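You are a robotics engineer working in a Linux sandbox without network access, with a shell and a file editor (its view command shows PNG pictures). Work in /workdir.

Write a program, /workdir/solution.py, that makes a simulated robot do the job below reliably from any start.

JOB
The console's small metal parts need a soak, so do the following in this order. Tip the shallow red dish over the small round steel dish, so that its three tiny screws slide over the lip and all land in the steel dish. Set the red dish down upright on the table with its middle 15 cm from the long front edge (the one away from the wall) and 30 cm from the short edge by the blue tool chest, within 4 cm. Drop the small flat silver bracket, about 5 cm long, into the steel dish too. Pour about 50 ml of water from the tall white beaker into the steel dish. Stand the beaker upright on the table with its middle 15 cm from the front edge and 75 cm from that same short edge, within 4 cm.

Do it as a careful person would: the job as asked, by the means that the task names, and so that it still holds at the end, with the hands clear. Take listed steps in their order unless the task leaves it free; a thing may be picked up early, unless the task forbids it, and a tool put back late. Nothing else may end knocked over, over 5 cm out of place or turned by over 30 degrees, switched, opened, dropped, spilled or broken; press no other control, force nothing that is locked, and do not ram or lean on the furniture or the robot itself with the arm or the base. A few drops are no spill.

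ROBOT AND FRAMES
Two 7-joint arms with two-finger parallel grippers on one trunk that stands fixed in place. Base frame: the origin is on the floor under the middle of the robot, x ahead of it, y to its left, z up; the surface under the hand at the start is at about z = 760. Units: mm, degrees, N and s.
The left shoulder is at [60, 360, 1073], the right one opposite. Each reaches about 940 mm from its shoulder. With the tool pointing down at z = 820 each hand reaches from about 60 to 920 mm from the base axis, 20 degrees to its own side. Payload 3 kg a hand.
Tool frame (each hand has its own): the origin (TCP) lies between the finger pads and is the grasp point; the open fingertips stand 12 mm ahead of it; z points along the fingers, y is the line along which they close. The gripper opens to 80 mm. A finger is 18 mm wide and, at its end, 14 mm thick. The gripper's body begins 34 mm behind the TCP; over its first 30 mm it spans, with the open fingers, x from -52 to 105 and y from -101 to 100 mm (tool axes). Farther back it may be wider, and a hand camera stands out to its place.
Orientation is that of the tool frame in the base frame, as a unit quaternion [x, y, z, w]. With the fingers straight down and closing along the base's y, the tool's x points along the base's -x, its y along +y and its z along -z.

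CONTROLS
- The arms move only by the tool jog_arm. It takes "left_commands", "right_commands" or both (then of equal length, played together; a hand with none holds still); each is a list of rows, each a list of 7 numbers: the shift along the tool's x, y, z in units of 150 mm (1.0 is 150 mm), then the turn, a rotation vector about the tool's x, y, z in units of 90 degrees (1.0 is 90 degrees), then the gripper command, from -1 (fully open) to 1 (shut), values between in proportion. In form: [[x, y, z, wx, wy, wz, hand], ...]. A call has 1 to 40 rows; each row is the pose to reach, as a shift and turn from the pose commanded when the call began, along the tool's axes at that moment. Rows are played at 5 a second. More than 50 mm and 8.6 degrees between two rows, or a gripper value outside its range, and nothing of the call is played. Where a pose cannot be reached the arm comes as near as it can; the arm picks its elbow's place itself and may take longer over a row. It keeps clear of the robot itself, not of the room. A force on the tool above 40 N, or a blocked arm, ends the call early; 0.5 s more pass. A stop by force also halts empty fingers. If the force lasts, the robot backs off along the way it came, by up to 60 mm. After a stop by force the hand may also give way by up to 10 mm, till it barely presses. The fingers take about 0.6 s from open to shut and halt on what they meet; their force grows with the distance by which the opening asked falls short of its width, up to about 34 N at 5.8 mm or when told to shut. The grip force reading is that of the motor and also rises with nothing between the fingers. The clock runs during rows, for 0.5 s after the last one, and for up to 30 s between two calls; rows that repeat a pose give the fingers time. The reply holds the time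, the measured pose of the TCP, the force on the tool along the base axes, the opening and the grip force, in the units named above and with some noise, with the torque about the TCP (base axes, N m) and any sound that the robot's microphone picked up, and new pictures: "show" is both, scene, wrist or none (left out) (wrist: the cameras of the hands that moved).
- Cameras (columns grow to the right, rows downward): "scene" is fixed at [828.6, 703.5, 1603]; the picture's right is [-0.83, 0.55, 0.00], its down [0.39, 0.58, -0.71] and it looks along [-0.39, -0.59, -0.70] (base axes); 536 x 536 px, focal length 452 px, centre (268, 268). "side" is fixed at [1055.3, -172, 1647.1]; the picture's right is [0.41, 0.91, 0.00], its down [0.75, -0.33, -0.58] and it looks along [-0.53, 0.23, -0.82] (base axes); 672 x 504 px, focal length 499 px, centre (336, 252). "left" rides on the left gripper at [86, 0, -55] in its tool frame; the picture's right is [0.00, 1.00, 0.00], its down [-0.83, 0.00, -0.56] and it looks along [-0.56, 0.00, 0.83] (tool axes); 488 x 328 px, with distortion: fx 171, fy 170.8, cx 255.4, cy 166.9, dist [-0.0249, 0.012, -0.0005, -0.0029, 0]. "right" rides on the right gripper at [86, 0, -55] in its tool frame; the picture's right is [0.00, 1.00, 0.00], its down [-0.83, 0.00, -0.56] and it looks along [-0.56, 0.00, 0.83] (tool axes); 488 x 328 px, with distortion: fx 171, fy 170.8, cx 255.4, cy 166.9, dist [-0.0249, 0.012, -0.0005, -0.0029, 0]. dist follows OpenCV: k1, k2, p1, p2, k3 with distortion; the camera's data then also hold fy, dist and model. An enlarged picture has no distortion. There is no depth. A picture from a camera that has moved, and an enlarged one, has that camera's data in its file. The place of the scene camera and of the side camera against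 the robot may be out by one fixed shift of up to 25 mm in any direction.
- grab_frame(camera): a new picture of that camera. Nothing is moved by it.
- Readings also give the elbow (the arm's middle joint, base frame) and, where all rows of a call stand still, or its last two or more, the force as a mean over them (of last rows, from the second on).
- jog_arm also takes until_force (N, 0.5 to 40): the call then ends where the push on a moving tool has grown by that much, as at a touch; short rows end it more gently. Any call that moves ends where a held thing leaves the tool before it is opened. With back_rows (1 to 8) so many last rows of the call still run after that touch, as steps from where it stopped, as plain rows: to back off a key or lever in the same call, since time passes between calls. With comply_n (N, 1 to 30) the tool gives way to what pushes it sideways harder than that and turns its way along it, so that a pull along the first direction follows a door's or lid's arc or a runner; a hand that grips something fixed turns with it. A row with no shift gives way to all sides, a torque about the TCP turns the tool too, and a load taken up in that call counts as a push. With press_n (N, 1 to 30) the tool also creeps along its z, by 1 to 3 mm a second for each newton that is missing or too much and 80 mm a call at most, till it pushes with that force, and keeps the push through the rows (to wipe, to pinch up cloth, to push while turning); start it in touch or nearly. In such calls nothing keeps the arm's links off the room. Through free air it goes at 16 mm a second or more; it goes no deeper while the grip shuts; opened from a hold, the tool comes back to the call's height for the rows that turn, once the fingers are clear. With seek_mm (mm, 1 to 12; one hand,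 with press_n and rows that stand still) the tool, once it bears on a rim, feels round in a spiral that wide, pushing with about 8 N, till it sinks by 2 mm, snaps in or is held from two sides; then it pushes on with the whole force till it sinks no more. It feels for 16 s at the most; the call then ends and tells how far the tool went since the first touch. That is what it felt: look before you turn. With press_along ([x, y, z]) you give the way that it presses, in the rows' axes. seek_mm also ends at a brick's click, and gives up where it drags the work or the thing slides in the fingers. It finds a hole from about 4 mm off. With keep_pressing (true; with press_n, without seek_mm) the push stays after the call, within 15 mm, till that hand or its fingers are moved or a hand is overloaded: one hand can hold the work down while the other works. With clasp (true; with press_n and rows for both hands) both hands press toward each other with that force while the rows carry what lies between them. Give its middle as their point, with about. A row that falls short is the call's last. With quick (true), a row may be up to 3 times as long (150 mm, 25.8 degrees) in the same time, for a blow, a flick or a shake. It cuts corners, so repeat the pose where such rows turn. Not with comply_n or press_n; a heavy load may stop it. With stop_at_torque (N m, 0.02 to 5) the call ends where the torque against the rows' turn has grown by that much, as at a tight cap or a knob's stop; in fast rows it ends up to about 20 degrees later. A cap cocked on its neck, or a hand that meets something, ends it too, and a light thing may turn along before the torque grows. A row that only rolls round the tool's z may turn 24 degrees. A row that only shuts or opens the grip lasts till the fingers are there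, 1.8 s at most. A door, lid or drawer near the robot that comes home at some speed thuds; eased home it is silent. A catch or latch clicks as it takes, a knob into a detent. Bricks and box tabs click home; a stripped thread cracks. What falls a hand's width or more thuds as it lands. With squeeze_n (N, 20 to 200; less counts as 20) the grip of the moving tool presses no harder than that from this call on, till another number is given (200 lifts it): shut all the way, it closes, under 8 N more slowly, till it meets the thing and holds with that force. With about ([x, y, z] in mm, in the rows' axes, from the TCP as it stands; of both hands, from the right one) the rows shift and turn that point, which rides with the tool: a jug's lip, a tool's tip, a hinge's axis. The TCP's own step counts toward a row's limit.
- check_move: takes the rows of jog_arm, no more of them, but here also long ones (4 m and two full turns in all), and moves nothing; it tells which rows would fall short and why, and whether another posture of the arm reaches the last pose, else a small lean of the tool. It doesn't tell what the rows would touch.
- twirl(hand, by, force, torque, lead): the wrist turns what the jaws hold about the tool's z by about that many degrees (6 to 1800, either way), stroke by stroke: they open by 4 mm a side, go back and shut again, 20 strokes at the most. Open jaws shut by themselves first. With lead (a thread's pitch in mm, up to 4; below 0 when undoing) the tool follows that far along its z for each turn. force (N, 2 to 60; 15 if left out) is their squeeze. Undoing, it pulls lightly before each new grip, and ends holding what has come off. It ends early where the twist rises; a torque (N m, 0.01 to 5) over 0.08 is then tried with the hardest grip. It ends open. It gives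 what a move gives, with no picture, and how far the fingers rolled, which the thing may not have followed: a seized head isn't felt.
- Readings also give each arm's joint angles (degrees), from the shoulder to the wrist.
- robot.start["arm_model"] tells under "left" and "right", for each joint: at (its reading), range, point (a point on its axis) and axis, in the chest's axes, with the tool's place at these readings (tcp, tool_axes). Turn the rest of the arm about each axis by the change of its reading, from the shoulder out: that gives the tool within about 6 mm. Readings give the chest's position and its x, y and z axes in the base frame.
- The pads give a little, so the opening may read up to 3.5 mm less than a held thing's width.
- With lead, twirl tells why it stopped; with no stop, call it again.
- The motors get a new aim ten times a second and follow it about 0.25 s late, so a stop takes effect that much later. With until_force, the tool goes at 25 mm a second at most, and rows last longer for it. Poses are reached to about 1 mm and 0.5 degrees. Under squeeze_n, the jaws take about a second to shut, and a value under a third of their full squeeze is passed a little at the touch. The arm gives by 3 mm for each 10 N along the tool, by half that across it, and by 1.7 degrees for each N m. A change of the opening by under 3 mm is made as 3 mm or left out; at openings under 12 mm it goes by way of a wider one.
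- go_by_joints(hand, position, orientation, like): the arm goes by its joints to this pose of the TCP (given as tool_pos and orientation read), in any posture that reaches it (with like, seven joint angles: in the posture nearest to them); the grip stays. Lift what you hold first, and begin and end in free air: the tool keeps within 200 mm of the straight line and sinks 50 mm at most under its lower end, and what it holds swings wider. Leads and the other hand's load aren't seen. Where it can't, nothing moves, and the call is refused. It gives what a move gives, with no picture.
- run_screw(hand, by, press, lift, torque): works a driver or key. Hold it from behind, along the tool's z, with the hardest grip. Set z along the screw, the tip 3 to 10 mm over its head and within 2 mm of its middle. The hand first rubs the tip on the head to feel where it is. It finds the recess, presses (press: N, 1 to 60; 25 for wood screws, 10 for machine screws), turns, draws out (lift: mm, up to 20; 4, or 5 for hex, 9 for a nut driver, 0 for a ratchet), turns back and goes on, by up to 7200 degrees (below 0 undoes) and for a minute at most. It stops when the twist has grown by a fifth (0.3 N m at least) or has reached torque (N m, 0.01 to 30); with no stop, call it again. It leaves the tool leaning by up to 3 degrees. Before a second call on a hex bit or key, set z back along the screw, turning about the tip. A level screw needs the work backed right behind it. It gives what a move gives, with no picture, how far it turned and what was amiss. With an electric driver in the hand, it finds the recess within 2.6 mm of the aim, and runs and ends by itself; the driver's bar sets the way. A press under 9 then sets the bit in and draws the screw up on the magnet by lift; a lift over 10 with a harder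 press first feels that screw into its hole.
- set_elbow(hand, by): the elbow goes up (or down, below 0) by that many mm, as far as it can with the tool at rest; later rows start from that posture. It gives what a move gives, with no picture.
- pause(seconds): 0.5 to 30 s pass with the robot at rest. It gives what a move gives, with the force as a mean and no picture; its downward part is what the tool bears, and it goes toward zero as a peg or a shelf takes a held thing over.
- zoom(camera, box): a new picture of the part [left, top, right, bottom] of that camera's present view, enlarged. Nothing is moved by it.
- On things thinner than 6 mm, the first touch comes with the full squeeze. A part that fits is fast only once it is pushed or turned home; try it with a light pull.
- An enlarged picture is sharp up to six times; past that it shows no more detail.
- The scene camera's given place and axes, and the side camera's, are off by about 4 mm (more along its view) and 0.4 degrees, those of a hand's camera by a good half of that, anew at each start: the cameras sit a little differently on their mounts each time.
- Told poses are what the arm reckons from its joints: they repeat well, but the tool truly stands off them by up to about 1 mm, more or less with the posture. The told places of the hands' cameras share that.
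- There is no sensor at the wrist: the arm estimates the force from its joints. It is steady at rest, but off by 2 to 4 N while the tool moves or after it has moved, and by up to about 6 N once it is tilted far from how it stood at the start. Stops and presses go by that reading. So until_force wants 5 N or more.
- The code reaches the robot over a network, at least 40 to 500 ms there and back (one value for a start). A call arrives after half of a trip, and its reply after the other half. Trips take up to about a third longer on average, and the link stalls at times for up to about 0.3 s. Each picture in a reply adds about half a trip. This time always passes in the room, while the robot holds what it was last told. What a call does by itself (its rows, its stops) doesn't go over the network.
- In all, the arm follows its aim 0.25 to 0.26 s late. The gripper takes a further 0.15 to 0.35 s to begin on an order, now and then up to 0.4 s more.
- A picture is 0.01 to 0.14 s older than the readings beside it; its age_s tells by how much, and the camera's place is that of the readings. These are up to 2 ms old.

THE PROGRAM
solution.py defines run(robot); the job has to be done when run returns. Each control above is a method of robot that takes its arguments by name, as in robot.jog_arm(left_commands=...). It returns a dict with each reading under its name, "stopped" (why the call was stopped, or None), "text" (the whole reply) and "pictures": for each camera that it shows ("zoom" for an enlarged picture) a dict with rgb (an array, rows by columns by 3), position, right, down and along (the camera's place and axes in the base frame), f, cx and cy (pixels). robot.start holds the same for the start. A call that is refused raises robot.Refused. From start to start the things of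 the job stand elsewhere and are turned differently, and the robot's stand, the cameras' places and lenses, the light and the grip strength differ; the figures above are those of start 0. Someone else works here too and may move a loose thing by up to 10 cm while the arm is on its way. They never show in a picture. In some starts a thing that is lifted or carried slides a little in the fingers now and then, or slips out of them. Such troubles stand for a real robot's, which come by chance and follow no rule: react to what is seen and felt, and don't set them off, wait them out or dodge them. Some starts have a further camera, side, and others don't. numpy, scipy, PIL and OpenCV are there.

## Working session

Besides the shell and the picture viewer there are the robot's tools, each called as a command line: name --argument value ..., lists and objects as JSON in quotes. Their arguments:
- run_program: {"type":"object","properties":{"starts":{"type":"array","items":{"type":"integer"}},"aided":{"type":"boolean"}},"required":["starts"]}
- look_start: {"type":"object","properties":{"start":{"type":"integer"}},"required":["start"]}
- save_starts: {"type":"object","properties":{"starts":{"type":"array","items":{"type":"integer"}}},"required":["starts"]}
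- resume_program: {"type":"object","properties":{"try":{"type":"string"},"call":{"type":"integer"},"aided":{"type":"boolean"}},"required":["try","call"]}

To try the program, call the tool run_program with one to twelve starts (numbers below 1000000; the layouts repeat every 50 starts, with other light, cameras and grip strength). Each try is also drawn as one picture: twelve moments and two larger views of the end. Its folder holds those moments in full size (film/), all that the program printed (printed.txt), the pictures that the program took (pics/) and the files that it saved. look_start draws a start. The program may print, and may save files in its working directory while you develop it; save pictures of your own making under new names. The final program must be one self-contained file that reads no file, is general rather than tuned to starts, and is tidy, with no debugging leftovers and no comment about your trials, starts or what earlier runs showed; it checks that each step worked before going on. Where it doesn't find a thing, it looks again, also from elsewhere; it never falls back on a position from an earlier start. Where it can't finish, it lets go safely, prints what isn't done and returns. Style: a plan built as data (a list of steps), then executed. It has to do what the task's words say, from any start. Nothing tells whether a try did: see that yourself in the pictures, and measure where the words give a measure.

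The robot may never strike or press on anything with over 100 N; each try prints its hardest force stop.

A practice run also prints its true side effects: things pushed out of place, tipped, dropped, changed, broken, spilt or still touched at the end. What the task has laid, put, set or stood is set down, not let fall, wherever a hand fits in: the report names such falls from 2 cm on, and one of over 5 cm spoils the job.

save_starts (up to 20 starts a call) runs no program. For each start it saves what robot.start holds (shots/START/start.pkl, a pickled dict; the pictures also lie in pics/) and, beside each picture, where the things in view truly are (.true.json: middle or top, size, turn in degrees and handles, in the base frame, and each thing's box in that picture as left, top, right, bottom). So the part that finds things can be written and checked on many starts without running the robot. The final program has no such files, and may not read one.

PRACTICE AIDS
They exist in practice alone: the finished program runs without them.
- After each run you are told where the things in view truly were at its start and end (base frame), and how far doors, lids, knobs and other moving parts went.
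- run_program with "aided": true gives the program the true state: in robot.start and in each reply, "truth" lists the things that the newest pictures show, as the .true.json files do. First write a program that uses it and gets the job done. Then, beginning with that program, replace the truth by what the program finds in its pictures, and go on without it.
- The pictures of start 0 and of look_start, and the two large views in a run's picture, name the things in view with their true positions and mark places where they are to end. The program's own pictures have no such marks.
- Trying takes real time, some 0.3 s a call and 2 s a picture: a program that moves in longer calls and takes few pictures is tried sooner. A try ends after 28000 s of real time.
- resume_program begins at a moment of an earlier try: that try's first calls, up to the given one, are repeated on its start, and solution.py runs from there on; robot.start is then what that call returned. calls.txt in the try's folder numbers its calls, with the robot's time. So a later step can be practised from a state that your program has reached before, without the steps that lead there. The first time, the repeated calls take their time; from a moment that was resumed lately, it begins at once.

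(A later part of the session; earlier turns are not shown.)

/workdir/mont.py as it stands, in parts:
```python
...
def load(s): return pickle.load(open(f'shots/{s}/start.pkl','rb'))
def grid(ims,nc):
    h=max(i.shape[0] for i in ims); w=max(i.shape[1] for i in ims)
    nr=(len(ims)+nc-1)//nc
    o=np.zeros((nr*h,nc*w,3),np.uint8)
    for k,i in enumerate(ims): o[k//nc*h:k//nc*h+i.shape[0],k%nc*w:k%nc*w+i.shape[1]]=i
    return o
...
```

run_program --starts '[120,122,124,125,126,127,128,129,130,131,132,133]' --aided false

```text
start 120: the program ran to its end; ended at 332 s after 231 calls; force stops 0; side effects: none; picture: runs/049_start120/film.png
truly, at the start (base frame, mm): screw dish middle [740.0, -140.0, 770.0], turned -90.0 degrees; steel rinse dish middle [373.0, -63.0, 778.0], turned 79.0 degrees; work table middle [780.0, 300.0, 383.0], turned -90.0 degrees; drive bracket middle [618.0, 9.0, 765.0], turned -17.0 degrees; water beaker middle [471.0, 493.0, 825.0], turned -12.0 degrees; alcohol bottle cap middle [574.0, 222.0, 924.0], turned -89.0 degrees; flux bottle nozzle cap middle [580.0, 284.0, 857.0], turned -90.0 degrees; isopropyl alcohol bottle middle [574.0, 222.0, 844.0], turned -89.0 degrees; soldering station power key middle [690.0, -222.0, 846.0], slid to -0.0 (shut 0.0, open 2.0); temperature dial middle [732.0, -274.0, 853.0], turned to -120.0 degrees (shut -120.0, open 120.0); flux bottle middle [580.0, 284.0, 803.0], turned -90.0 degrees; yellow jumper wire middle [768.0, 327.0, 835.0]; red jumper wire middle [772.0, 316.0, 829.0]; black jumper wire middle [774.0, 323.0, 830.0]; green jumper wire middle [766.0, 313.0, 822.0]; brown jumper wire middle [778.0, 327.0, 828.0]
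truly, at the end (base frame, mm): screw dish middle [418.0, -273.0, 770.0], turned -107.0 degrees; steel rinse dish middle [373.0, -63.0, 778.0], turned 79.0 degrees; work table middle [780.0, 300.0, 383.0], turned -90.0 degrees; drive bracket middle [377.0, -61.0, 769.0], turned -17.0 degrees; water beaker middle [422.0, 179.0, 825.0], turned -43.0 degrees; alcohol bottle cap middle [574.0, 222.0, 924.0], turned -89.0 degrees; flux bottle nozzle cap middle [580.0, 284.0, 857.0], turned -90.0 degrees; flux bottle middle [580.0, 284.0, 803.0], turned -90.0 degrees; brass wool middle [670.0, -460.0, 782.0], slid to -0.0 (shut 0.0, open 12.0); isopropyl alcohol bottle middle [574.0, 222.0, 844.0], turned -89.0 degrees; near box latch middle [674.0, 441.0, 778.0], turned to -0.0 degrees (shut 0.0, open 90.0); brass wool tip cleaner middle [670.0, -460.0, 774.0], turned -90.0 degrees; soldering iron middle [707.0, -365.0, 800.0], turned 0.0 degrees; resistor bundle middle [657.0, 393.0, 765.0], turned -88.0 degrees
truly, parts that move: soldering station power key slides from 0 (shut) to 2 (open) mm: -0 at the start, -0 to -0 on the way, -0 at the end; temperature dial turns from -120 (shut) to 120 (open) degrees: -120 at the start, -120 to -120 on the way, -120 at the end; brass wool slides from 0 (shut) to 12 (open) mm: -0 at the start, -0 to -0 on the way, -0 at the end; cooling fan rotor turns from 0 (shut) to 360 (open) degrees: -0 at the start, -0 to -0 on the way, -0 at the end; near box latch turns from 0 (shut) to 90 (open) degrees: -0 at the start, -0 to -0 on the way, -0 at the end; resistor box lid turns from 0 (shut) to 105 (open) degrees: -0 at the start, -0 to -0 on the way, -0 at the end; fume extractor key slides from 0 (shut) to 2 (open) mm: -0 at the start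, -0 to -0 on the way, -0 at the end; far box latch turns from 0 (shut) to 90 (open) degrees: -0 at the start, -0 to -0 on the way, -0 at the end
Poured: 45 ml have left the beaker.

start 122: the program ran to its end; ended at 312 s after 232 calls; force stops 0; side effects: none; picture: runs/049_start122/film.png
truly, at the start (base frame, mm): screw dish middle [740.0, -140.0, 770.0], turned -90.0 degrees; steel rinse dish middle [419.0, 8.0, 778.0], turned 101.0 degrees; work table middle [780.0, 300.0, 383.0], turned -90.0 degrees; drive bracket middle [574.0, -2.0, 765.0], turned 176.0 degrees; water beaker middle [542.0, 434.0, 825.0], turned 40.0 degrees; alcohol bottle cap middle [574.0, 222.0, 924.0], turned -89.0 degrees; flux bottle nozzle cap middle [580.0, 284.0, 857.0], turned -90.0 degrees; isopropyl alcohol bottle middle [574.0, 222.0, 844.0], turned -89.0 degrees; soldering station power key middle [690.0, -222.0, 846.0], slid to -0.0 (shut 0.0, open 2.0); flux bottle middle [580.0, 284.0, 803.0], turned -90.0 degrees; yellow jumper wire middle [768.0, 327.0, 835.0]; red jumper wire middle [772.0, 316.0, 829.0]; console front cover middle [630.0, 201.0, 785.0], turned -90.0 degrees; black jumper wire middle [774.0, 323.0, 830.0]; green jumper wire middle [766.0, 313.0, 822.0]; brown jumper wire middle [778.0, 327.0, 828.0]
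truly, at the end (base frame, mm): screw dish middle [415.0, -272.0, 770.0], turned -63.0 degrees; steel rinse dish middle [419.0, 8.0, 778.0], turned 101.0 degrees; work table middle [780.0, 300.0, 383.0], turned -90.0 degrees; drive bracket middle [427.0, 7.0, 769.0], turned -180.0 degrees; water beaker middle [413.0, 180.0, 825.0], turned 27.0 degrees; alcohol bottle cap middle [574.0, 222.0, 924.0], turned -89.0 degrees; flux bottle nozzle cap middle [580.0, 284.0, 857.0], turned -90.0 degrees; flux bottle middle [580.0, 284.0, 803.0], turned -90.0 degrees; brass wool middle [670.0, -460.0, 782.0], slid to -0.0 (shut 0.0, open 12.0); isopropyl alcohol bottle middle [574.0, 222.0, 844.0], turned -89.0 degrees; near box latch middle [674.0, 441.0, 778.0], turned to -0.0 degrees (shut 0.0, open 90.0); brass wool tip cleaner middle [670.0, -460.0, 774.0], turned -90.0 degrees; soldering iron middle [707.0, -365.0, 800.0], turned 0.0 degrees; resistor bundle middle [657.0, 393.0, 765.0], turned -88.0 degrees
truly, parts that move: soldering station power key slides from 0 (shut) to 2 (open) mm: -0 at the start, -0 to -0 on the way, -0 at the end; brass wool slides from 0 (shut) to 12 (open) mm: -0 at the start, -0 to -0 on the way, -0 at the end; cooling fan rotor turns from 0 (shut) to 360 (open) degrees: -0 at the start, -0 to -0 on the way, -0 at the end; near box latch turns from 0 (shut) to 90 (open) degrees: -0 at the start, -0 to -0 on the way, -0 at the end; resistor box lid turns from 0 (shut) to 105 (open) degrees: -0 at the start, -0 to -0 on the way, -0 at the end; temperature dial turns from -120 (shut) to 120 (open) degrees: -120 at the start, -120 to -120 on the way, -120 at the end; fume extractor key slides from 0 (shut) to 2 (open) mm: -0 at the start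, -0 to -0 on the way, -0 at the end; far box latch turns from 0 (shut) to 90 (open) degrees: -0 at the start, -0 to -0 on the way, -0 at the end
Poured: 55 ml have left the beaker.

start 124: the program ran to its end; ended at 309 s after 232 calls; force stops 0; side effects: none; picture: runs/049_start124/film.png
truly, at the start (base frame, mm): screw dish middle [690.0, -140.0, 770.0], turned -90.0 degrees; steel rinse dish middle [300.0, -86.0, 778.0], turned 79.0 degrees; work table middle [730.0, 300.0, 383.0], turned -90.0 degrees; drive bracket middle [521.0, 32.0, 765.0], turned 9.0 degrees; water beaker middle [345.0, 454.0, 825.0], turned -155.0 degrees; alcohol bottle cap middle [524.0, 222.0, 924.0], turned -89.0 degrees; soldering station power key middle [640.0, -222.0, 846.0], slid to -0.0 (shut 0.0, open 2.0); temperature dial middle [682.0, -274.0, 853.0], turned to -120.0 degrees (shut -120.0, open 120.0); soldering station middle [670.0, -250.0, 802.0], turned -90.0 degrees; soldering iron lead middle [530.0, -256.0, 769.0]; soldering iron middle [657.0, -365.0, 800.0], turned 0.0 degrees; flux bottle nozzle cap middle [530.0, 284.0, 857.0], turned -90.0 degrees; isopropyl alcohol bottle middle [524.0, 222.0, 844.0], turned -89.0 degrees; practice board middle [605.0, -95.0, 770.0], turned -90.0 degrees; soldering iron stand middle [650.0, -365.0, 783.0], turned -90.0 degrees; flux bottle middle [530.0, 284.0, 803.0], turned -90.0 degrees
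truly, at the end (base frame, mm): screw dish middle [371.0, -273.0, 770.0], turned -110.0 degrees; steel rinse dish middle [300.0, -86.0, 778.0], turned 79.0 degrees; work table middle [730.0, 300.0, 383.0], turned -90.0 degrees; drive bracket middle [309.0, -86.0, 769.0], turned 1.0 degrees; water beaker middle [373.0, 180.0, 825.0], turned -159.0 degrees; alcohol bottle cap middle [524.0, 222.0, 924.0], turned -89.0 degrees; flux bottle nozzle cap middle [530.0, 284.0, 857.0], turned -90.0 degrees; brass wool middle [620.0, -460.0, 782.0], slid to -0.0 (shut 0.0, open 12.0); flux bottle middle [530.0, 284.0, 803.0], turned -90.0 degrees; near box latch middle [624.0, 441.0, 778.0], turned to -0.0 degrees (shut 0.0, open 90.0); brass wool tip cleaner middle [620.0, -460.0, 774.0], turned -90.0 degrees; soldering iron middle [657.0, -365.0, 800.0], turned 0.0 degrees; isopropyl alcohol bottle middle [524.0, 222.0, 844.0], turned -89.0 degrees; resistor bundle middle [607.0, 393.0, 765.0], turned -88.0 degrees; programmer board middle [711.0, 405.0, 814.0], turned 82.0 degrees; temperature dial middle [682.0, -274.0, 853.0], turned to -120.0 degrees (shut -120.0, open 120.0)
truly, parts that move: soldering station power key slides from 0 (shut) to 2 (open) mm: -0 at the start, -0 to -0 on the way, -0 at the end; temperature dial turns from -120 (shut) to 120 (open) degrees: -120 at the start, -120 to -120 on the way, -120 at the end; cooling fan rotor turns from 0 (shut) to 360 (open) degrees: -0 at the start, -0 to -0 on the way, -0 at the end; brass wool slides from 0 (shut) to 12 (open) mm: -0 at the start, -0 to -0 on the way, -0 at the end; near box latch turns from 0 (shut) to 90 (open) degrees: -0 at the start, -0 to -0 on the way, -0 at the end; resistor box lid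 turns from 0 (shut) to 105 (open) degrees: -0 at the start, -0 to -0 on the way, -0 at the end; fume extractor key slides from 0 (shut) to 2 (open) mm: -0 at the start, -0 to -0 on the way, -0 at the end
Poured: 47 ml have left the beaker.

start 125: the program ran to its end; ended at 340 s after 232 calls; force stops 0; side effects: none; picture: runs/049_start125/film.png
truly, at the start (base frame, mm): screw dish middle [690.0, -90.0, 770.0], turned -90.0 degrees; steel rinse dish middle [345.0, -15.0, 778.0], turned 152.0 degrees; work table middle [730.0, 350.0, 383.0], turned -90.0 degrees; drive bracket middle [586.0, 30.0, 765.0], turned 177.0 degrees; water beaker middle [371.0, 496.0, 825.0], turned 123.0 degrees; alcohol bottle cap middle [524.0, 272.0, 924.0], turned -89.0 degrees; flux bottle nozzle cap middle [530.0, 334.0, 857.0], turned -90.0 degrees; isopropyl alcohol bottle middle [524.0, 272.0, 844.0], turned -89.0 degrees; yellow jumper wire middle [718.0, 377.0, 835.0]; red jumper wire middle [722.0, 366.0, 829.0]; black jumper wire middle [724.0, 373.0, 830.0]; brown jumper wire middle [728.0, 377.0, 828.0]; green jumper wire middle [716.0, 363.0, 822.0]; blue jumper wire middle [729.0, 370.0, 825.0]; soldering station power key middle [640.0, -172.0, 846.0], slid to -0.0 (shut 0.0, open 2.0); flux bottle middle [530.0, 334.0, 803.0], turned -90.0 degrees
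truly, at the end (base frame, mm): screw dish middle [363.0, -219.0, 770.0], turned -61.0 degrees; steel rinse dish middle [345.0, -15.0, 778.0], turned 152.0 degrees; work table middle [730.0, 350.0, 383.0], turned -90.0 degrees; drive bracket middle [345.0, -16.0, 769.0], turned 162.0 degrees; water beaker middle [371.0, 235.0, 825.0], turned 93.0 degrees; alcohol bottle cap middle [524.0, 272.0, 924.0], turned -89.0 degrees; flux bottle nozzle cap middle [530.0, 334.0, 857.0], turned -90.0 degrees; flux bottle middle [530.0, 334.0, 803.0], turned -90.0 degrees; isopropyl alcohol bottle middle [524.0, 272.0, 844.0], turned -89.0 degrees; brass wool middle [620.0, -410.0, 782.0], slid to -0.0 (shut 0.0, open 12.0); brass wool tip cleaner middle [620.0, -410.0, 774.0], turned -90.0 degrees; resistor box lid middle [669.0, 435.0, 791.0], turned to -0.0 degrees (shut 0.0, open 105.0); programmer board middle [711.0, 455.0, 814.0], turned 82.0 degrees; yellow jumper wire middle [718.0, 377.0, 835.0]; antistatic foam block middle [696.0, 448.0, 799.0], turned -19.0 degrees; soldering iron middle [657.0, -315.0, 800.0], turned 0.0 degrees
truly, parts that move: soldering station power key slides from 0 (shut) to 2 (open) mm: -0 at the start, -0 to -0 on the way, -0 at the end; brass wool slides from 0 (shut) to 12 (open) mm: -0 at the start, -0 to -0 on the way, -0 at the end; cooling fan rotor turns from 0 (shut) to 360 (open) degrees: -0 at the start, -0 to -0 on the way, -0 at the end; temperature dial turns from -120 (shut) to 120 (open) degrees: -120 at the start, -120 to -120 on the way, -120 at the end; resistor box lid turns from 0 (shut) to 105 (open) degrees: -0 at the start, -0 to -0 on the way, -0 at the end; fume extractor key slides from 0 (shut) to 2 (open) mm: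 -0 at the start, -0 to -0 on the way, -0 at the end; near box latch turns from 0 (shut) to 90 (open) degrees: -0 at the start, -0 to -0 on the way, -0 at the end
Poured: 50 ml have left the beaker.

start 126: the program ran to its end; ended at 303 s after 232 calls; force stops 0; side effects: none; picture: runs/049_start126/film.png
truly, at the start (base frame, mm): screw dish middle [690.0, -90.0, 770.0], turned -90.0 degrees; steel rinse dish middle [371.0, 86.0, 778.0], turned -135.0 degrees; work table middle [730.0, 350.0, 383.0], turned -90.0 degrees; drive bracket middle [552.0, 87.0, 765.0], turned 125.0 degrees; water beaker middle [285.0, 514.0, 825.0], turned -6.0 degrees; alcohol bottle cap middle [524.0, 272.0, 924.0], turned -89.0 degrees; soldering station power key middle [640.0, -172.0, 846.0], slid to -0.0 (shut 0.0, open 2.0); flux bottle nozzle cap middle [530.0, 334.0, 857.0], turned -90.0 degrees; temperature dial middle [682.0, -224.0, 853.0], turned to -120.0 degrees (shut -120.0, open 120.0); isopropyl alcohol bottle middle [524.0, 272.0, 844.0], turned -89.0 degrees; flux bottle middle [530.0, 334.0, 803.0], turned -90.0 degrees; yellow jumper wire middle [718.0, 377.0, 835.0]; soldering station middle [670.0, -200.0, 802.0], turned -90.0 degrees; black jumper wire middle [724.0, 373.0, 830.0]; red jumper wire middle [722.0, 366.0, 829.0]; practice board middle [605.0, -45.0, 770.0], turned -90.0 degrees
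truly, at the end (base frame, mm): screw dish middle [364.0, -225.0, 770.0], turned -95.0 degrees; steel rinse dish middle [371.0, 86.0, 778.0], turned -135.0 degrees; work table middle [730.0, 350.0, 383.0], turned -90.0 degrees; drive bracket middle [372.0, 87.0, 769.0], turned 120.0 degrees; water beaker middle [368.0, 228.0, 825.0], turned -7.0 degrees; alcohol bottle cap middle [524.0, 272.0, 924.0], turned -89.0 degrees; flux bottle nozzle cap middle [530.0, 334.0, 857.0], turned -90.0 degrees; flux bottle middle [530.0, 334.0, 803.0], turned -90.0 degrees; isopropyl alcohol bottle middle [524.0, 272.0, 844.0], turned -89.0 degrees; near box latch middle [624.0, 491.0, 778.0], turned to -0.0 degrees (shut 0.0, open 90.0); brass wool middle [620.0, -410.0, 782.0], slid to -0.0 (shut 0.0, open 12.0); resistor bundle middle [607.0, 443.0, 765.0], turned -88.0 degrees; brass wool tip cleaner middle [620.0, -410.0, 774.0], turned -90.0 degrees; resistor box lid middle [669.0, 435.0, 791.0], turned to -0.0 degrees (shut 0.0, open 105.0); programmer board middle [711.0, 455.0, 814.0], turned 82.0 degrees; yellow jumper wire middle [718.0, 377.0, 835.0]
truly, parts that move: soldering station power key slides from 0 (shut) to 2 (open) mm: -0 at the start, -0 to -0 on the way, -0 at the end; temperature dial turns from -120 (shut) to 120 (open) degrees: -120 at the start, -120 to -120 on the way, -120 at the end; resistor box lid turns from 0 (shut) to 105 (open) degrees: -0 at the start, -0 to -0 on the way, -0 at the end; brass wool slides from 0 (shut) to 12 (open) mm: -0 at the start, -0 to -0 on the way, -0 at the end; cooling fan rotor turns from 0 (shut) to 360 (open) degrees: -0 at the start, -0 to -0 on the way, -0 at the end; near box latch turns from 0 (shut)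 to 90 (open) degrees: -0 at the start, -0 to -0 on the way, -0 at the end
Poured: 46 ml have left the beaker.

start 127: the program ran to its end; ended at 290 s after 232 calls; force stops 0; side effects: none; picture: runs/049_start127/film.png
truly, at the start (base frame, mm): screw dish middle [740.0, -90.0, 770.0], turned -90.0 degrees; steel rinse dish middle [386.0, 5.0, 778.0], turned 89.0 degrees; work table middle [780.0, 350.0, 383.0], turned -90.0 degrees; drive bracket middle [595.0, 59.0, 765.0], turned 130.0 degrees; water beaker middle [452.0, 285.0, 825.0], turned 71.0 degrees; alcohol bottle cap middle [574.0, 272.0, 924.0], turned -89.0 degrees; flux bottle nozzle cap middle [580.0, 334.0, 857.0], turned -90.0 degrees; isopropyl alcohol bottle middle [574.0, 272.0, 844.0], turned -89.0 degrees; flux bottle middle [580.0, 334.0, 803.0], turned -90.0 degrees; soldering station power key middle [690.0, -172.0, 846.0], slid to -0.0 (shut 0.0, open 2.0); temperature dial middle [732.0, -224.0, 853.0], turned to -120.0 degrees (shut -120.0, open 120.0); console front cover middle [630.0, 251.0, 785.0], turned -90.0 degrees; yellow jumper wire middle [768.0, 377.0, 835.0]; cooling fan rotor middle [725.0, 213.0, 813.0], turned to -0.0 degrees (shut 0.0, open 360.0); red jumper wire middle [772.0, 366.0, 829.0]; black jumper wire middle [774.0, 373.0, 830.0]
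truly, at the end (base frame, mm): screw dish middle [420.0, -216.0, 770.0], turned -76.0 degrees; steel rinse dish middle [386.0, 5.0, 778.0], turned 89.0 degrees; work table middle [780.0, 350.0, 383.0], turned -90.0 degrees; drive bracket middle [390.0, 9.0, 769.0], turned 107.0 degrees; water beaker middle [422.0, 237.0, 825.0], turned 45.0 degrees; alcohol bottle cap middle [574.0, 272.0, 924.0], turned -89.0 degrees; flux bottle nozzle cap middle [580.0, 334.0, 857.0], turned -90.0 degrees; flux bottle middle [580.0, 334.0, 803.0], turned -90.0 degrees; isopropyl alcohol bottle middle [574.0, 272.0, 844.0], turned -89.0 degrees; brass wool middle [670.0, -410.0, 782.0], slid to -0.0 (shut 0.0, open 12.0); resistor bundle middle [657.0, 443.0, 765.0], turned -88.0 degrees; brass wool tip cleaner middle [670.0, -410.0, 774.0], turned -90.0 degrees; resistor box lid middle [719.0, 435.0, 791.0], turned to -0.0 degrees (shut 0.0, open 105.0); programmer board middle [761.0, 455.0, 814.0], turned 82.0 degrees; soldering iron middle [707.0, -315.0, 800.0], turned 0.0 degrees
truly, parts that move: soldering station power key slides from 0 (shut) to 2 (open) mm: -0 at the start, -0 to -0 on the way, -0 at the end; temperature dial turns from -120 (shut) to 120 (open) degrees: -120 at the start, -120 to -120 on the way, -120 at the end; cooling fan rotor turns from 0 (shut) to 360 (open) degrees: -0 at the start, -0 to -0 on the way, -0 at the end; brass wool slides from 0 (shut) to 12 (open) mm: -0 at the start, -0 to -0 on the way, -0 at the end; resistor box lid turns from 0 (shut) to 105 (open) degrees: -0 at the start, -0 to -0 on the way, -0 at the end; fume extractor key slides from 0 (shut) to 2 (open) mm: -0 at the start, -0 to -0 on the way, -0 at the end
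Poured: 50 ml have left the beaker.

start 128: the program ran to its end; ended at 326 s after 232 calls; force stops 0; side effects: none; picture: runs/049_start128/film.png
truly, at the start (base frame, mm): screw dish middle [740.0, -190.0, 770.0], turned -90.0 degrees; steel rinse dish middle [413.0, -127.0, 778.0], turned 12.0 degrees; work table middle [780.0, 250.0, 383.0], turned -90.0 degrees; drive bracket middle [548.0, 50.0, 765.0], turned 15.0 degrees; water beaker middle [381.0, 137.0, 825.0], turned -144.0 degrees; alcohol bottle cap middle [574.0, 172.0, 924.0], turned -88.0 degrees; soldering station power key middle [690.0, -272.0, 846.0], slid to -0.0 (shut 0.0, open 2.0); flux bottle nozzle cap middle [580.0, 234.0, 857.0], turned -90.0 degrees; temperature dial middle [732.0, -324.0, 853.0], turned to -120.0 degrees (shut -120.0, open 120.0); isopropyl alcohol bottle middle [574.0, 172.0, 844.0], turned -88.0 degrees; cooling fan rotor middle [725.0, 113.0, 813.0], turned to -0.0 degrees (shut 0.0, open 360.0); soldering iron lead middle [580.0, -306.0, 769.0]; soldering iron middle [707.0, -415.0, 800.0], turned 0.0 degrees; yellow jumper wire middle [768.0, 277.0, 835.0]; soldering station middle [720.0, -300.0, 802.0], turned -90.0 degrees; red jumper wire middle [771.0, 267.0, 829.0]
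truly, at the end (base frame, mm): screw dish middle [415.0, -326.0, 770.0], turned -63.0 degrees; steel rinse dish middle [413.0, -127.0, 778.0], turned 12.0 degrees; work table middle [780.0, 250.0, 383.0], turned -90.0 degrees; drive bracket middle [422.0, -125.0, 769.0], turned 14.0 degrees; water beaker middle [418.0, 129.0, 825.0], turned -145.0 degrees; alcohol bottle cap middle [574.0, 172.0, 924.0], turned -88.0 degrees; flux bottle nozzle cap middle [580.0, 234.0, 857.0], turned -90.0 degrees; brass wool middle [670.0, -510.0, 782.0], slid to -0.0 (shut 0.0, open 12.0); soldering iron middle [707.0, -415.0, 800.0], turned 0.0 degrees; soldering iron lead middle [580.0, -306.0, 769.0]; brass wool tip cleaner middle [670.0, -510.0, 774.0], turned -90.0 degrees; temperature dial middle [732.0, -324.0, 853.0], turned to -120.0 degrees (shut -120.0, open 120.0); soldering station power key middle [690.0, -272.0, 846.0], slid to -0.0 (shut 0.0, open 2.0); flux bottle middle [580.0, 234.0, 803.0], turned -90.0 degrees; resistor bundle middle [656.0, 343.0, 765.0], turned -88.0 degrees
truly, parts that move: soldering station power key slides from 0 (shut) to 2 (open) mm: -0 at the start, -0 to -0 on the way, -0 at the end; temperature dial turns from -120 (shut) to 120 (open) degrees: -120 at the start, -120 to -120 on the way, -120 at the end; cooling fan rotor turns from 0 (shut) to 360 (open) degrees: -0 at the start, -0 to -0 on the way, -0 at the end; brass wool slides from 0 (shut) to 12 (open) mm: -0 at the start, -0 to -0 on the way, -0 at the end; resistor box lid turns from 0 (shut) to 105 (open) degrees: -0 at the start, -0 to -0 on the way, -0 at the end; fume extractor key slides from 0 (shut) to 2 (open) mm: -0 at the start, -0 to -0 on the way, -0 at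 the end
Poured: 48 ml have left the beaker.

start 129: the program ran to its end; ended at 304 s after 231 calls; force stops 0; side effects: none; picture: runs/049_start129/film.png
truly, at the start (base frame, mm): screw dish middle [840.0, -140.0, 770.0], turned -90.0 degrees; steel rinse dish middle [482.0, -29.0, 778.0], turned 87.0 degrees; work table middle [880.0, 300.0, 383.0], turned -90.0 degrees; drive bracket middle [685.0, 32.0, 765.0], turned 81.0 degrees; water beaker middle [418.0, 317.0, 825.0], turned -52.0 degrees; alcohol bottle cap middle [674.0, 222.0, 924.0], turned -88.0 degrees; flux bottle nozzle cap middle [680.0, 284.0, 857.0], turned -90.0 degrees; isopropyl alcohol bottle middle [674.0, 222.0, 844.0], turned -88.0 degrees; flux bottle middle [680.0, 284.0, 803.0], turned -90.0 degrees; console front cover middle [730.0, 201.0, 785.0], turned -90.0 degrees; yellow jumper wire middle [868.0, 327.0, 835.0]; red jumper wire middle [871.0, 317.0, 829.0]; black jumper wire middle [874.0, 324.0, 830.0]; green jumper wire middle [866.0, 313.0, 822.0]; brown jumper wire middle [878.0, 327.0, 828.0]; cooling fan rotor middle [825.0, 163.0, 813.0], turned to -0.0 degrees (shut 0.0, open 360.0)
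truly, at the end (base frame, mm): screw dish middle [516.0, -270.0, 770.0], turned -92.0 degrees; steel rinse dish middle [482.0, -29.0, 778.0], turned 87.0 degrees; work table middle [880.0, 300.0, 383.0], turned -90.0 degrees; drive bracket middle [484.0, -20.0, 769.0], turned 76.0 degrees; water beaker middle [519.0, 182.0, 825.0], turned -52.0 degrees; alcohol bottle cap middle [674.0, 222.0, 924.0], turned -88.0 degrees; flux bottle nozzle cap middle [680.0, 284.0, 857.0], turned -90.0 degrees
truly, parts that move: cooling fan rotor turns from 0 (shut) to 360 (open) degrees: -0 at the start, -0 to -0 on the way, -0 at the end; near box latch turns from 0 (shut) to 90 (open) degrees: -0 at the start, -0 to -0 on the way, -0 at the end; resistor box lid turns from 0 (shut) to 105 (open) degrees: -0 at the start, -0 to -0 on the way, -0 at the end; soldering station power key slides from 0 (shut) to 2 (open) mm: -0 at the start, -0 to -0 on the way, -0 at the end; temperature dial turns from -120 (shut) to 120 (open) degrees: -120 at the start, -120 to -120 on the way, -120 at the end; brass wool slides from 0 (shut) to 12 (open) mm: -0 at the start, -0 to -0 on the way, -0 at the end; fume extractor key slides from 0 (shut) to 2 (open) mm: -0 at the start, -0 to -0 on the way, -0 at the end
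Poured: 45 ml have left the beaker.

start 130: the program ran to its end; ended at 329 s after 251 calls; force stops 0; side effects: none; picture: runs/049_start130/film.png
truly, at the start (base frame, mm): screw dish middle [790.0, -190.0, 770.0], turned -90.0 degrees; steel rinse dish middle [436.0, -154.0, 778.0], turned -142.0 degrees; work table middle [830.0, 250.0, 383.0], turned -90.0 degrees; drive bracket middle [673.0, -58.0, 765.0], turned 117.0 degrees; water beaker middle [478.0, 469.0, 825.0], turned -133.0 degrees; alcohol bottle cap middle [624.0, 172.0, 924.0], turned -89.0 degrees; flux bottle nozzle cap middle [630.0, 234.0, 857.0], turned -90.0 degrees; isopropyl alcohol bottle middle [624.0, 172.0, 844.0], turned -89.0 degrees; cooling fan rotor middle [775.0, 113.0, 813.0], turned to -0.0 degrees (shut 0.0, open 360.0); console front cover middle [680.0, 151.0, 785.0], turned -90.0 degrees; flux bottle middle [630.0, 234.0, 803.0], turned -90.0 degrees; yellow jumper wire middle [818.0, 277.0, 835.0]; red jumper wire middle [822.0, 266.0, 829.0]; green jumper wire middle [816.0, 263.0, 822.0]; black jumper wire middle [824.0, 273.0, 830.0]; blue jumper wire middle [829.0, 270.0, 825.0]
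truly, at the end (base frame, mm): screw dish middle [471.0, -320.0, 770.0], turned -52.0 degrees; steel rinse dish middle [436.0, -154.0, 778.0], turned -142.0 degrees; work table middle [830.0, 250.0, 383.0], turned -90.0 degrees; drive bracket middle [433.0, -161.0, 771.0], turned 149.0 degrees; water beaker middle [468.0, 133.0, 825.0], turned -131.0 degrees; alcohol bottle cap middle [624.0, 172.0, 924.0], turned -89.0 degrees; flux bottle nozzle cap middle [630.0, 234.0, 857.0], turned -90.0 degrees; soldering iron lead middle [630.0, -306.0, 769.0]; brass wool middle [720.0, -510.0, 782.0], slid to -0.0 (shut 0.0, open 12.0)
truly, parts that move: cooling fan rotor turns from 0 (shut) to 360 (open) degrees: -0 at the start, -0 to -0 on the way, -0 at the end; near box latch turns from 0 (shut) to 90 (open) degrees: -0 at the start, -0 to -0 on the way, -0 at the end; resistor box lid turns from 0 (shut) to 105 (open) degrees: -0 at the start, -0 to -0 on the way, -0 at the end; soldering station power key slides from 0 (shut) to 2 (open) mm: -0 at the start, -0 to -0 on the way, -0 at the end; temperature dial turns from -120 (shut) to 120 (open) degrees: -120 at the start, -120 to -120 on the way, -120 at the end; brass wool slides from 0 (shut) to 12 (open) mm: -0 at the start, -0 to -0 on the way, -0 at the end; fume extractor key slides from 0 (shut) to 2 (open) mm: -0 at the start, -0 to -0 on the way, -0 at the end
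Could not drop the bracket into the steel dish yet: the bracket is no longer at its place
Poured: 51 ml have left the beaker.

start 131: the program ran to its end; ended at 380 s after 232 calls; force stops 0; side effects: none; picture: runs/049_start131/film.png
truly, at the start (base frame, mm): screw dish middle [740.0, -140.0, 770.0], turned -90.0 degrees; steel rinse dish middle [350.0, -70.0, 778.0], turned -96.0 degrees; work table middle [780.0, 300.0, 383.0], turned -90.0 degrees; drive bracket middle [590.0, 4.0, 765.0], turned 147.0 degrees; water beaker middle [457.0, 458.0, 825.0], turned 102.0 degrees; alcohol bottle cap middle [574.0, 222.0, 924.0], turned -89.0 degrees; flux bottle nozzle cap middle [580.0, 284.0, 857.0], turned -90.0 degrees; isopropyl alcohol bottle middle [574.0, 222.0, 844.0], turned -89.0 degrees; flux bottle middle [580.0, 284.0, 803.0], turned -90.0 degrees; temperature dial middle [732.0, -274.0, 853.0], turned to -120.0 degrees (shut -120.0, open 120.0); soldering station power key middle [690.0, -222.0, 846.0], slid to -0.0 (shut 0.0, open 2.0); console front cover middle [630.0, 201.0, 785.0], turned -90.0 degrees; yellow jumper wire middle [768.0, 327.0, 835.0]; red jumper wire middle [772.0, 316.0, 829.0]; black jumper wire middle [774.0, 323.0, 830.0]; green jumper wire middle [766.0, 313.0, 822.0]
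truly, at the end (base frame, mm): screw dish middle [418.0, -270.0, 770.0], turned -109.0 degrees; steel rinse dish middle [350.0, -70.0, 778.0], turned -96.0 degrees; work table middle [780.0, 300.0, 383.0], turned -90.0 degrees; drive bracket middle [350.0, -71.0, 769.0], turned 150.0 degrees; water beaker middle [420.0, 182.0, 825.0], turned 73.0 degrees; alcohol bottle cap middle [574.0, 222.0, 924.0], turned -89.0 degrees; flux bottle nozzle cap middle [580.0, 284.0, 857.0], turned -90.0 degrees; flux bottle middle [580.0, 284.0, 803.0], turned -90.0 degrees; brass wool middle [670.0, -460.0, 782.0], slid to -0.0 (shut 0.0, open 12.0); isopropyl alcohol bottle middle [574.0, 222.0, 844.0], turned -89.0 degrees; near box latch middle [674.0, 441.0, 778.0], turned to -0.0 degrees (shut 0.0, open 90.0); brass wool tip cleaner middle [670.0, -460.0, 774.0], turned -90.0 degrees; soldering iron middle [707.0, -365.0, 800.0], turned 0.0 degrees; resistor bundle middle [657.0, 393.0, 765.0], turned -88.0 degrees
truly, parts that move: temperature dial turns from -120 (shut) to 120 (open) degrees: -120 at the start, -120 to -120 on the way, -120 at the end; soldering station power key slides from 0 (shut) to 2 (open) mm: -0 at the start, -0 to -0 on the way, -0 at the end; cooling fan rotor turns from 0 (shut) to 360 (open) degrees: -0 at the start, -0 to -0 on the way, -0 at the end; brass wool slides from 0 (shut) to 12 (open) mm: -0 at the start, -0 to -0 on the way, -0 at the end; near box latch turns from 0 (shut) to 90 (open) degrees: -0 at the start, -0 to -0 on the way, -0 at the end; resistor box lid turns from 0 (shut) to 105 (open) degrees: -0 at the start, -0 to -0 on the way, -0 at the end; far box latch turns from 0 (shut) to 90 (open) degrees: -0 at the start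, -0 to -0 on the way, -0 at the end; fume extractor key slides from 0 (shut) to 2 (open) mm: -0 at the start, -0 to -0 on the way, -0 at the end
Poured: 49 ml have left the beaker.

start 132: the program ran to its end; ended at 359 s after 231 calls; force stops 0; side effects: none; picture: runs/049_start132/film.png
truly, at the start (base frame, mm): screw dish middle [740.0, -190.0, 770.0], turned -90.0 degrees; steel rinse dish middle [391.0, -21.0, 778.0], turned -176.0 degrees; work table middle [780.0, 250.0, 383.0], turned -90.0 degrees; drive bracket middle [602.0, -21.0, 765.0], turned 159.0 degrees; water beaker middle [452.0, 187.0, 825.0], turned 21.0 degrees; alcohol bottle cap middle [574.0, 172.0, 924.0], turned -89.0 degrees; flux bottle nozzle cap middle [580.0, 234.0, 857.0], turned -90.0 degrees; isopropyl alcohol bottle middle [574.0, 172.0, 844.0], turned -89.0 degrees; soldering station power key middle [690.0, -272.0, 846.0], slid to -0.0 (shut 0.0, open 2.0); flux bottle middle [580.0, 234.0, 803.0], turned -90.0 degrees; console front cover middle [630.0, 151.0, 785.0], turned -90.0 degrees; temperature dial middle [732.0, -324.0, 853.0], turned to -120.0 degrees (shut -120.0, open 120.0); soldering iron lead middle [580.0, -306.0, 769.0]; cooling fan rotor middle [725.0, 113.0, 813.0], turned to -0.0 degrees (shut 0.0, open 360.0); practice board middle [655.0, -145.0, 770.0], turned -90.0 degrees; soldering station middle [720.0, -300.0, 802.0], turned -90.0 degrees
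truly, at the end (base frame, mm): screw dish middle [413.0, -320.0, 770.0], turned -77.0 degrees; steel rinse dish middle [391.0, -21.0, 778.0], turned -176.0 degrees; work table middle [780.0, 250.0, 383.0], turned -90.0 degrees; drive bracket middle [391.0, -22.0, 769.0], turned 151.0 degrees; water beaker middle [419.0, 132.0, 825.0], turned 8.0 degrees; alcohol bottle cap middle [574.0, 172.0, 924.0], turned -89.0 degrees; flux bottle nozzle cap middle [580.0, 234.0, 857.0], turned -90.0 degrees; brass wool middle [670.0, -510.0, 782.0], slid to -0.0 (shut 0.0, open 12.0); soldering iron middle [707.0, -415.0, 800.0], turned 0.0 degrees; soldering iron lead middle [580.0, -306.0, 769.0]; brass wool tip cleaner middle [670.0, -510.0, 774.0], turned -90.0 degrees; temperature dial middle [732.0, -324.0, 853.0], turned to -120.0 degrees (shut -120.0, open 120.0); soldering station power key middle [690.0, -272.0, 846.0], slid to -0.0 (shut 0.0, open 2.0); flux bottle middle [580.0, 234.0, 803.0], turned -90.0 degrees
truly, parts that move: soldering station power key slides from 0 (shut) to 2 (open) mm: -0 at the start, -0 to -0 on the way, -0 at the end; temperature dial turns from -120 (shut) to 120 (open) degrees: -120 at the start, -120 to -120 on the way, -120 at the end; cooling fan rotor turns from 0 (shut) to 360 (open) degrees: -0 at the start, -0 to -0 on the way, -0 at the end; brass wool slides from 0 (shut) to 12 (open) mm: -0 at the start, -0 to -0 on the way, -0 at the end; resistor box lid turns from 0 (shut) to 105 (open) degrees: -0 at the start, -0 to -0 on the way, -0 at the end; fume extractor key slides from 0 (shut) to 2 (open) mm: -0 at the start, -0 to -0 on the way, -0 at the end
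Poured: 49 ml have left the beaker.

start 133: the program ran to its end; ended at 343 s after 233 calls; force stops 0; side effects: none; picture: runs/049_start133/film.png
truly, at the start (base frame, mm): screw dish middle [740.0, -140.0, 770.0], turned -90.0 degrees; steel rinse dish middle [525.0, -53.0, 778.0], turned -4.0 degrees; work table middle [780.0, 300.0, 383.0], turned -90.0 degrees; drive bracket middle [567.0, 67.0, 765.0], turned 91.0 degrees; water beaker middle [330.0, 316.0, 825.0], turned 97.0 degrees; alcohol bottle cap middle [574.0, 222.0, 924.0], turned -88.0 degrees; flux bottle nozzle cap middle [580.0, 284.0, 857.0], turned -90.0 degrees; isopropyl alcohol bottle middle [574.0, 222.0, 844.0], turned -88.0 degrees; yellow jumper wire middle [768.0, 327.0, 835.0]; flux bottle middle [580.0, 284.0, 803.0], turned -90.0 degrees; red jumper wire middle [771.0, 317.0, 829.0]; black jumper wire middle [774.0, 324.0, 830.0]; soldering station power key middle [690.0, -222.0, 846.0], slid to -0.0 (shut 0.0, open 2.0); brown jumper wire middle [778.0, 327.0, 828.0]; green jumper wire middle [766.0, 313.0, 822.0]; blue jumper wire middle [779.0, 320.0, 825.0]
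truly, at the end (base frame, mm): screw dish middle [418.0, -270.0, 770.0], turned -80.0 degrees; steel rinse dish middle [525.0, -53.0, 778.0], turned -4.0 degrees; work table middle [780.0, 300.0, 383.0], turned -90.0 degrees; drive bracket middle [529.0, -58.0, 771.0], turned 93.0 degrees; water beaker middle [421.0, 187.0, 825.0], turned 112.0 degrees; alcohol bottle cap middle [574.0, 222.0, 924.0], turned -88.0 degrees; flux bottle nozzle cap middle [580.0, 284.0, 857.0], turned -90.0 degrees; flux bottle middle [580.0, 284.0, 803.0], turned -90.0 degrees; brass wool middle [670.0, -460.0, 782.0], slid to -0.0 (shut 0.0, open 12.0); isopropyl alcohol bottle middle [574.0, 222.0, 844.0], turned -88.0 degrees; near box latch middle [673.0, 441.0, 778.0], turned to -0.0 degrees (shut 0.0, open 90.0); brass wool tip cleaner middle [670.0, -460.0, 774.0], turned -90.0 degrees; soldering iron middle [707.0, -365.0, 800.0], turned 0.0 degrees; resistor bundle middle [656.0, 393.0, 765.0], turned -88.0 degrees
truly, parts that move: soldering station power key slides from 0 (shut) to 2 (open) mm: -0 at the start, -0 to -0 on the way, -0 at the end; brass wool slides from 0 (shut) to 12 (open) mm: -0 at the start, -0 to -0 on the way, -0 at the end; cooling fan rotor turns from 0 (shut) to 360 (open) degrees: -0 at the start, -0 to -0 on the way, -0 at the end; near box latch turns from 0 (shut) to 90 (open) degrees: -0 at the start, -0 to -0 on the way, -0 at the end; resistor box lid turns from 0 (shut) to 105 (open) degrees: -0 at the start, -0 to -0 on the way, -0 at the end; far box latch turns from 0 (shut) to 90 (open) degrees: -0 at the start, -0 to -0 on the way, -0 at the end; temperature dial turns from -120 (shut) to 120 (open) degrees: -120 at the start, -120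 to -120 on the way, -120 at the end; fume extractor key slides from 0 (shut) to 2 (open) mm: -0 at the start, -0 to -0 on the way, -0 at the end
Poured: 47 ml have left the beaker.
```

```bash
cd /workdir && ls runs/049_start120/pics | tail -12; cat runs/049_start120/pics/$(ls runs/049_start120/pics | grep zoom | grep json | tail -1); cat mont.py | head -30
```

```text
250_left.json
250_left.png
251_zoom.json
251_zoom.png
254_left.json
254_left.png
255_zoom.json
255_zoom.png
261_right.json
261_right.png
262_zoom.json
262_zoom.png
{"position": [417.4, -274.2, 1007.6], "right": [-1.0, -0.0043, -0.0058], "down": [-0.0057, 0.9605, 0.2782], "along": [0.0044, 0.2782, -0.9605], "f": 554.1, "cx": 245.9, "cy": 330.3, "age_s": 0.024}import pickle,sys,cv2,numpy as np
def load(s): return pickle.load(open(f'shots/{s}/start.pkl','rb'))
def grid(ims,nc):
    h=max(i.shape[0] for i in ims); w=max(i.shape[1] for i in ims)
    nr=(len(ims)+nc-1)//nc
    o=np.zeros((nr*h,nc*w,3),np.uint8)
    for k,i in enumerate(ims): o[k//nc*h:k//nc*h+i.shape[0],k%nc*w:k%nc*w+i.shape[1]]=i
    return o
def save(n,im): cv2.imwrite(n,im[...,::-1])
if __name__=='__main__':
    d=load(0)
    for c in d['pictures']:
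        im=d['pictures'][c]['rgb']; k=3 if c in('left','right') else 2
        save(f'v/s0_{c}.png',cv2.resize(im,None,fx=k,fy=k,interpolation=cv2.INTER_CUBIC))
    save('v/scenes.png',grid([load(s)['pictures']['scene']['rgb'] for s in range(1,10)],3))
    save('v/sides.png',grid([load(s)['pictures']['side']['rgb'] for s in range(1,10)],3))
    save('v/rights.png',grid([load(s)['pictures']['right']['rgb'] for s in range(1,13)],3))
```

```bash
cd /workdir && cat > ck.py <<'E'
"""ck.py RUN start:x,y ...  -> montage of the steel dish close-ups (after tipping | after bracket)"""
import sys, glob, json, cv2, numpy as np
from mont import grid
run = sys.argv[1]; tiles = []
for arg in sys.argv[2:]:
    s, xy = arg.split(':'); c = np.r_[list(map(float, xy.split(','))), 763.0]
    got = []
    for f in sorted(glob.glob(f'runs/{run}_start{s}/pics/*_zoom.json')):
        j = json.load(open(f)); e = np.array(j['position']); A = np.array([j['right'], j['down'], j['along']])
        d = c - e
        if np.hypot(*d[:2]) > 0.35 * -d[2] or not 200 < -d[2] < 450: continue
        im = cv2.imread(f[:-4] + 'png')
        g = np.mgrid[-52:52:0.4, -52:52:0.4]
        P = np.stack([c[0] - g[0], c[1] - g[1], np.full_like(g[0], c[2])], -1)
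        L = (P - e) @ A.T
        u = j['cx'] + j['f'] * L[..., 0] / L[..., 2]; v = j['cy'] + j['f'] * L[..., 1] / L[..., 2]
        m = len(u) // 2
        if not (0.25 < u[m, m] / im.shape[1] < 0.75 and 0.25 < v[m, m] / im.shape[0] < 0.75): continue
        t = cv2.remap(im, np.float32(u), np.float32(v), cv2.INTER_CUBIC)
        cv2.putText(t, f"{s} #{f.split('/')[-1][:3]}", (3, 14), 0, 0.5, (0, 255, 255), 1)
        got.append(t)
    tiles += [got[-4], got[-1]]
cv2.imwrite('v/a.png', grid(tiles, 6))
E
python ck.py 049 120:373,-63 122:419,8 124:300,-86 125:345,-15 126:371,86 127:386,5 128:413,-127 129:482,-29 130:436,-154 131:350,-70 132:391,-21 133:525,-53
```

```text
(no output)
```

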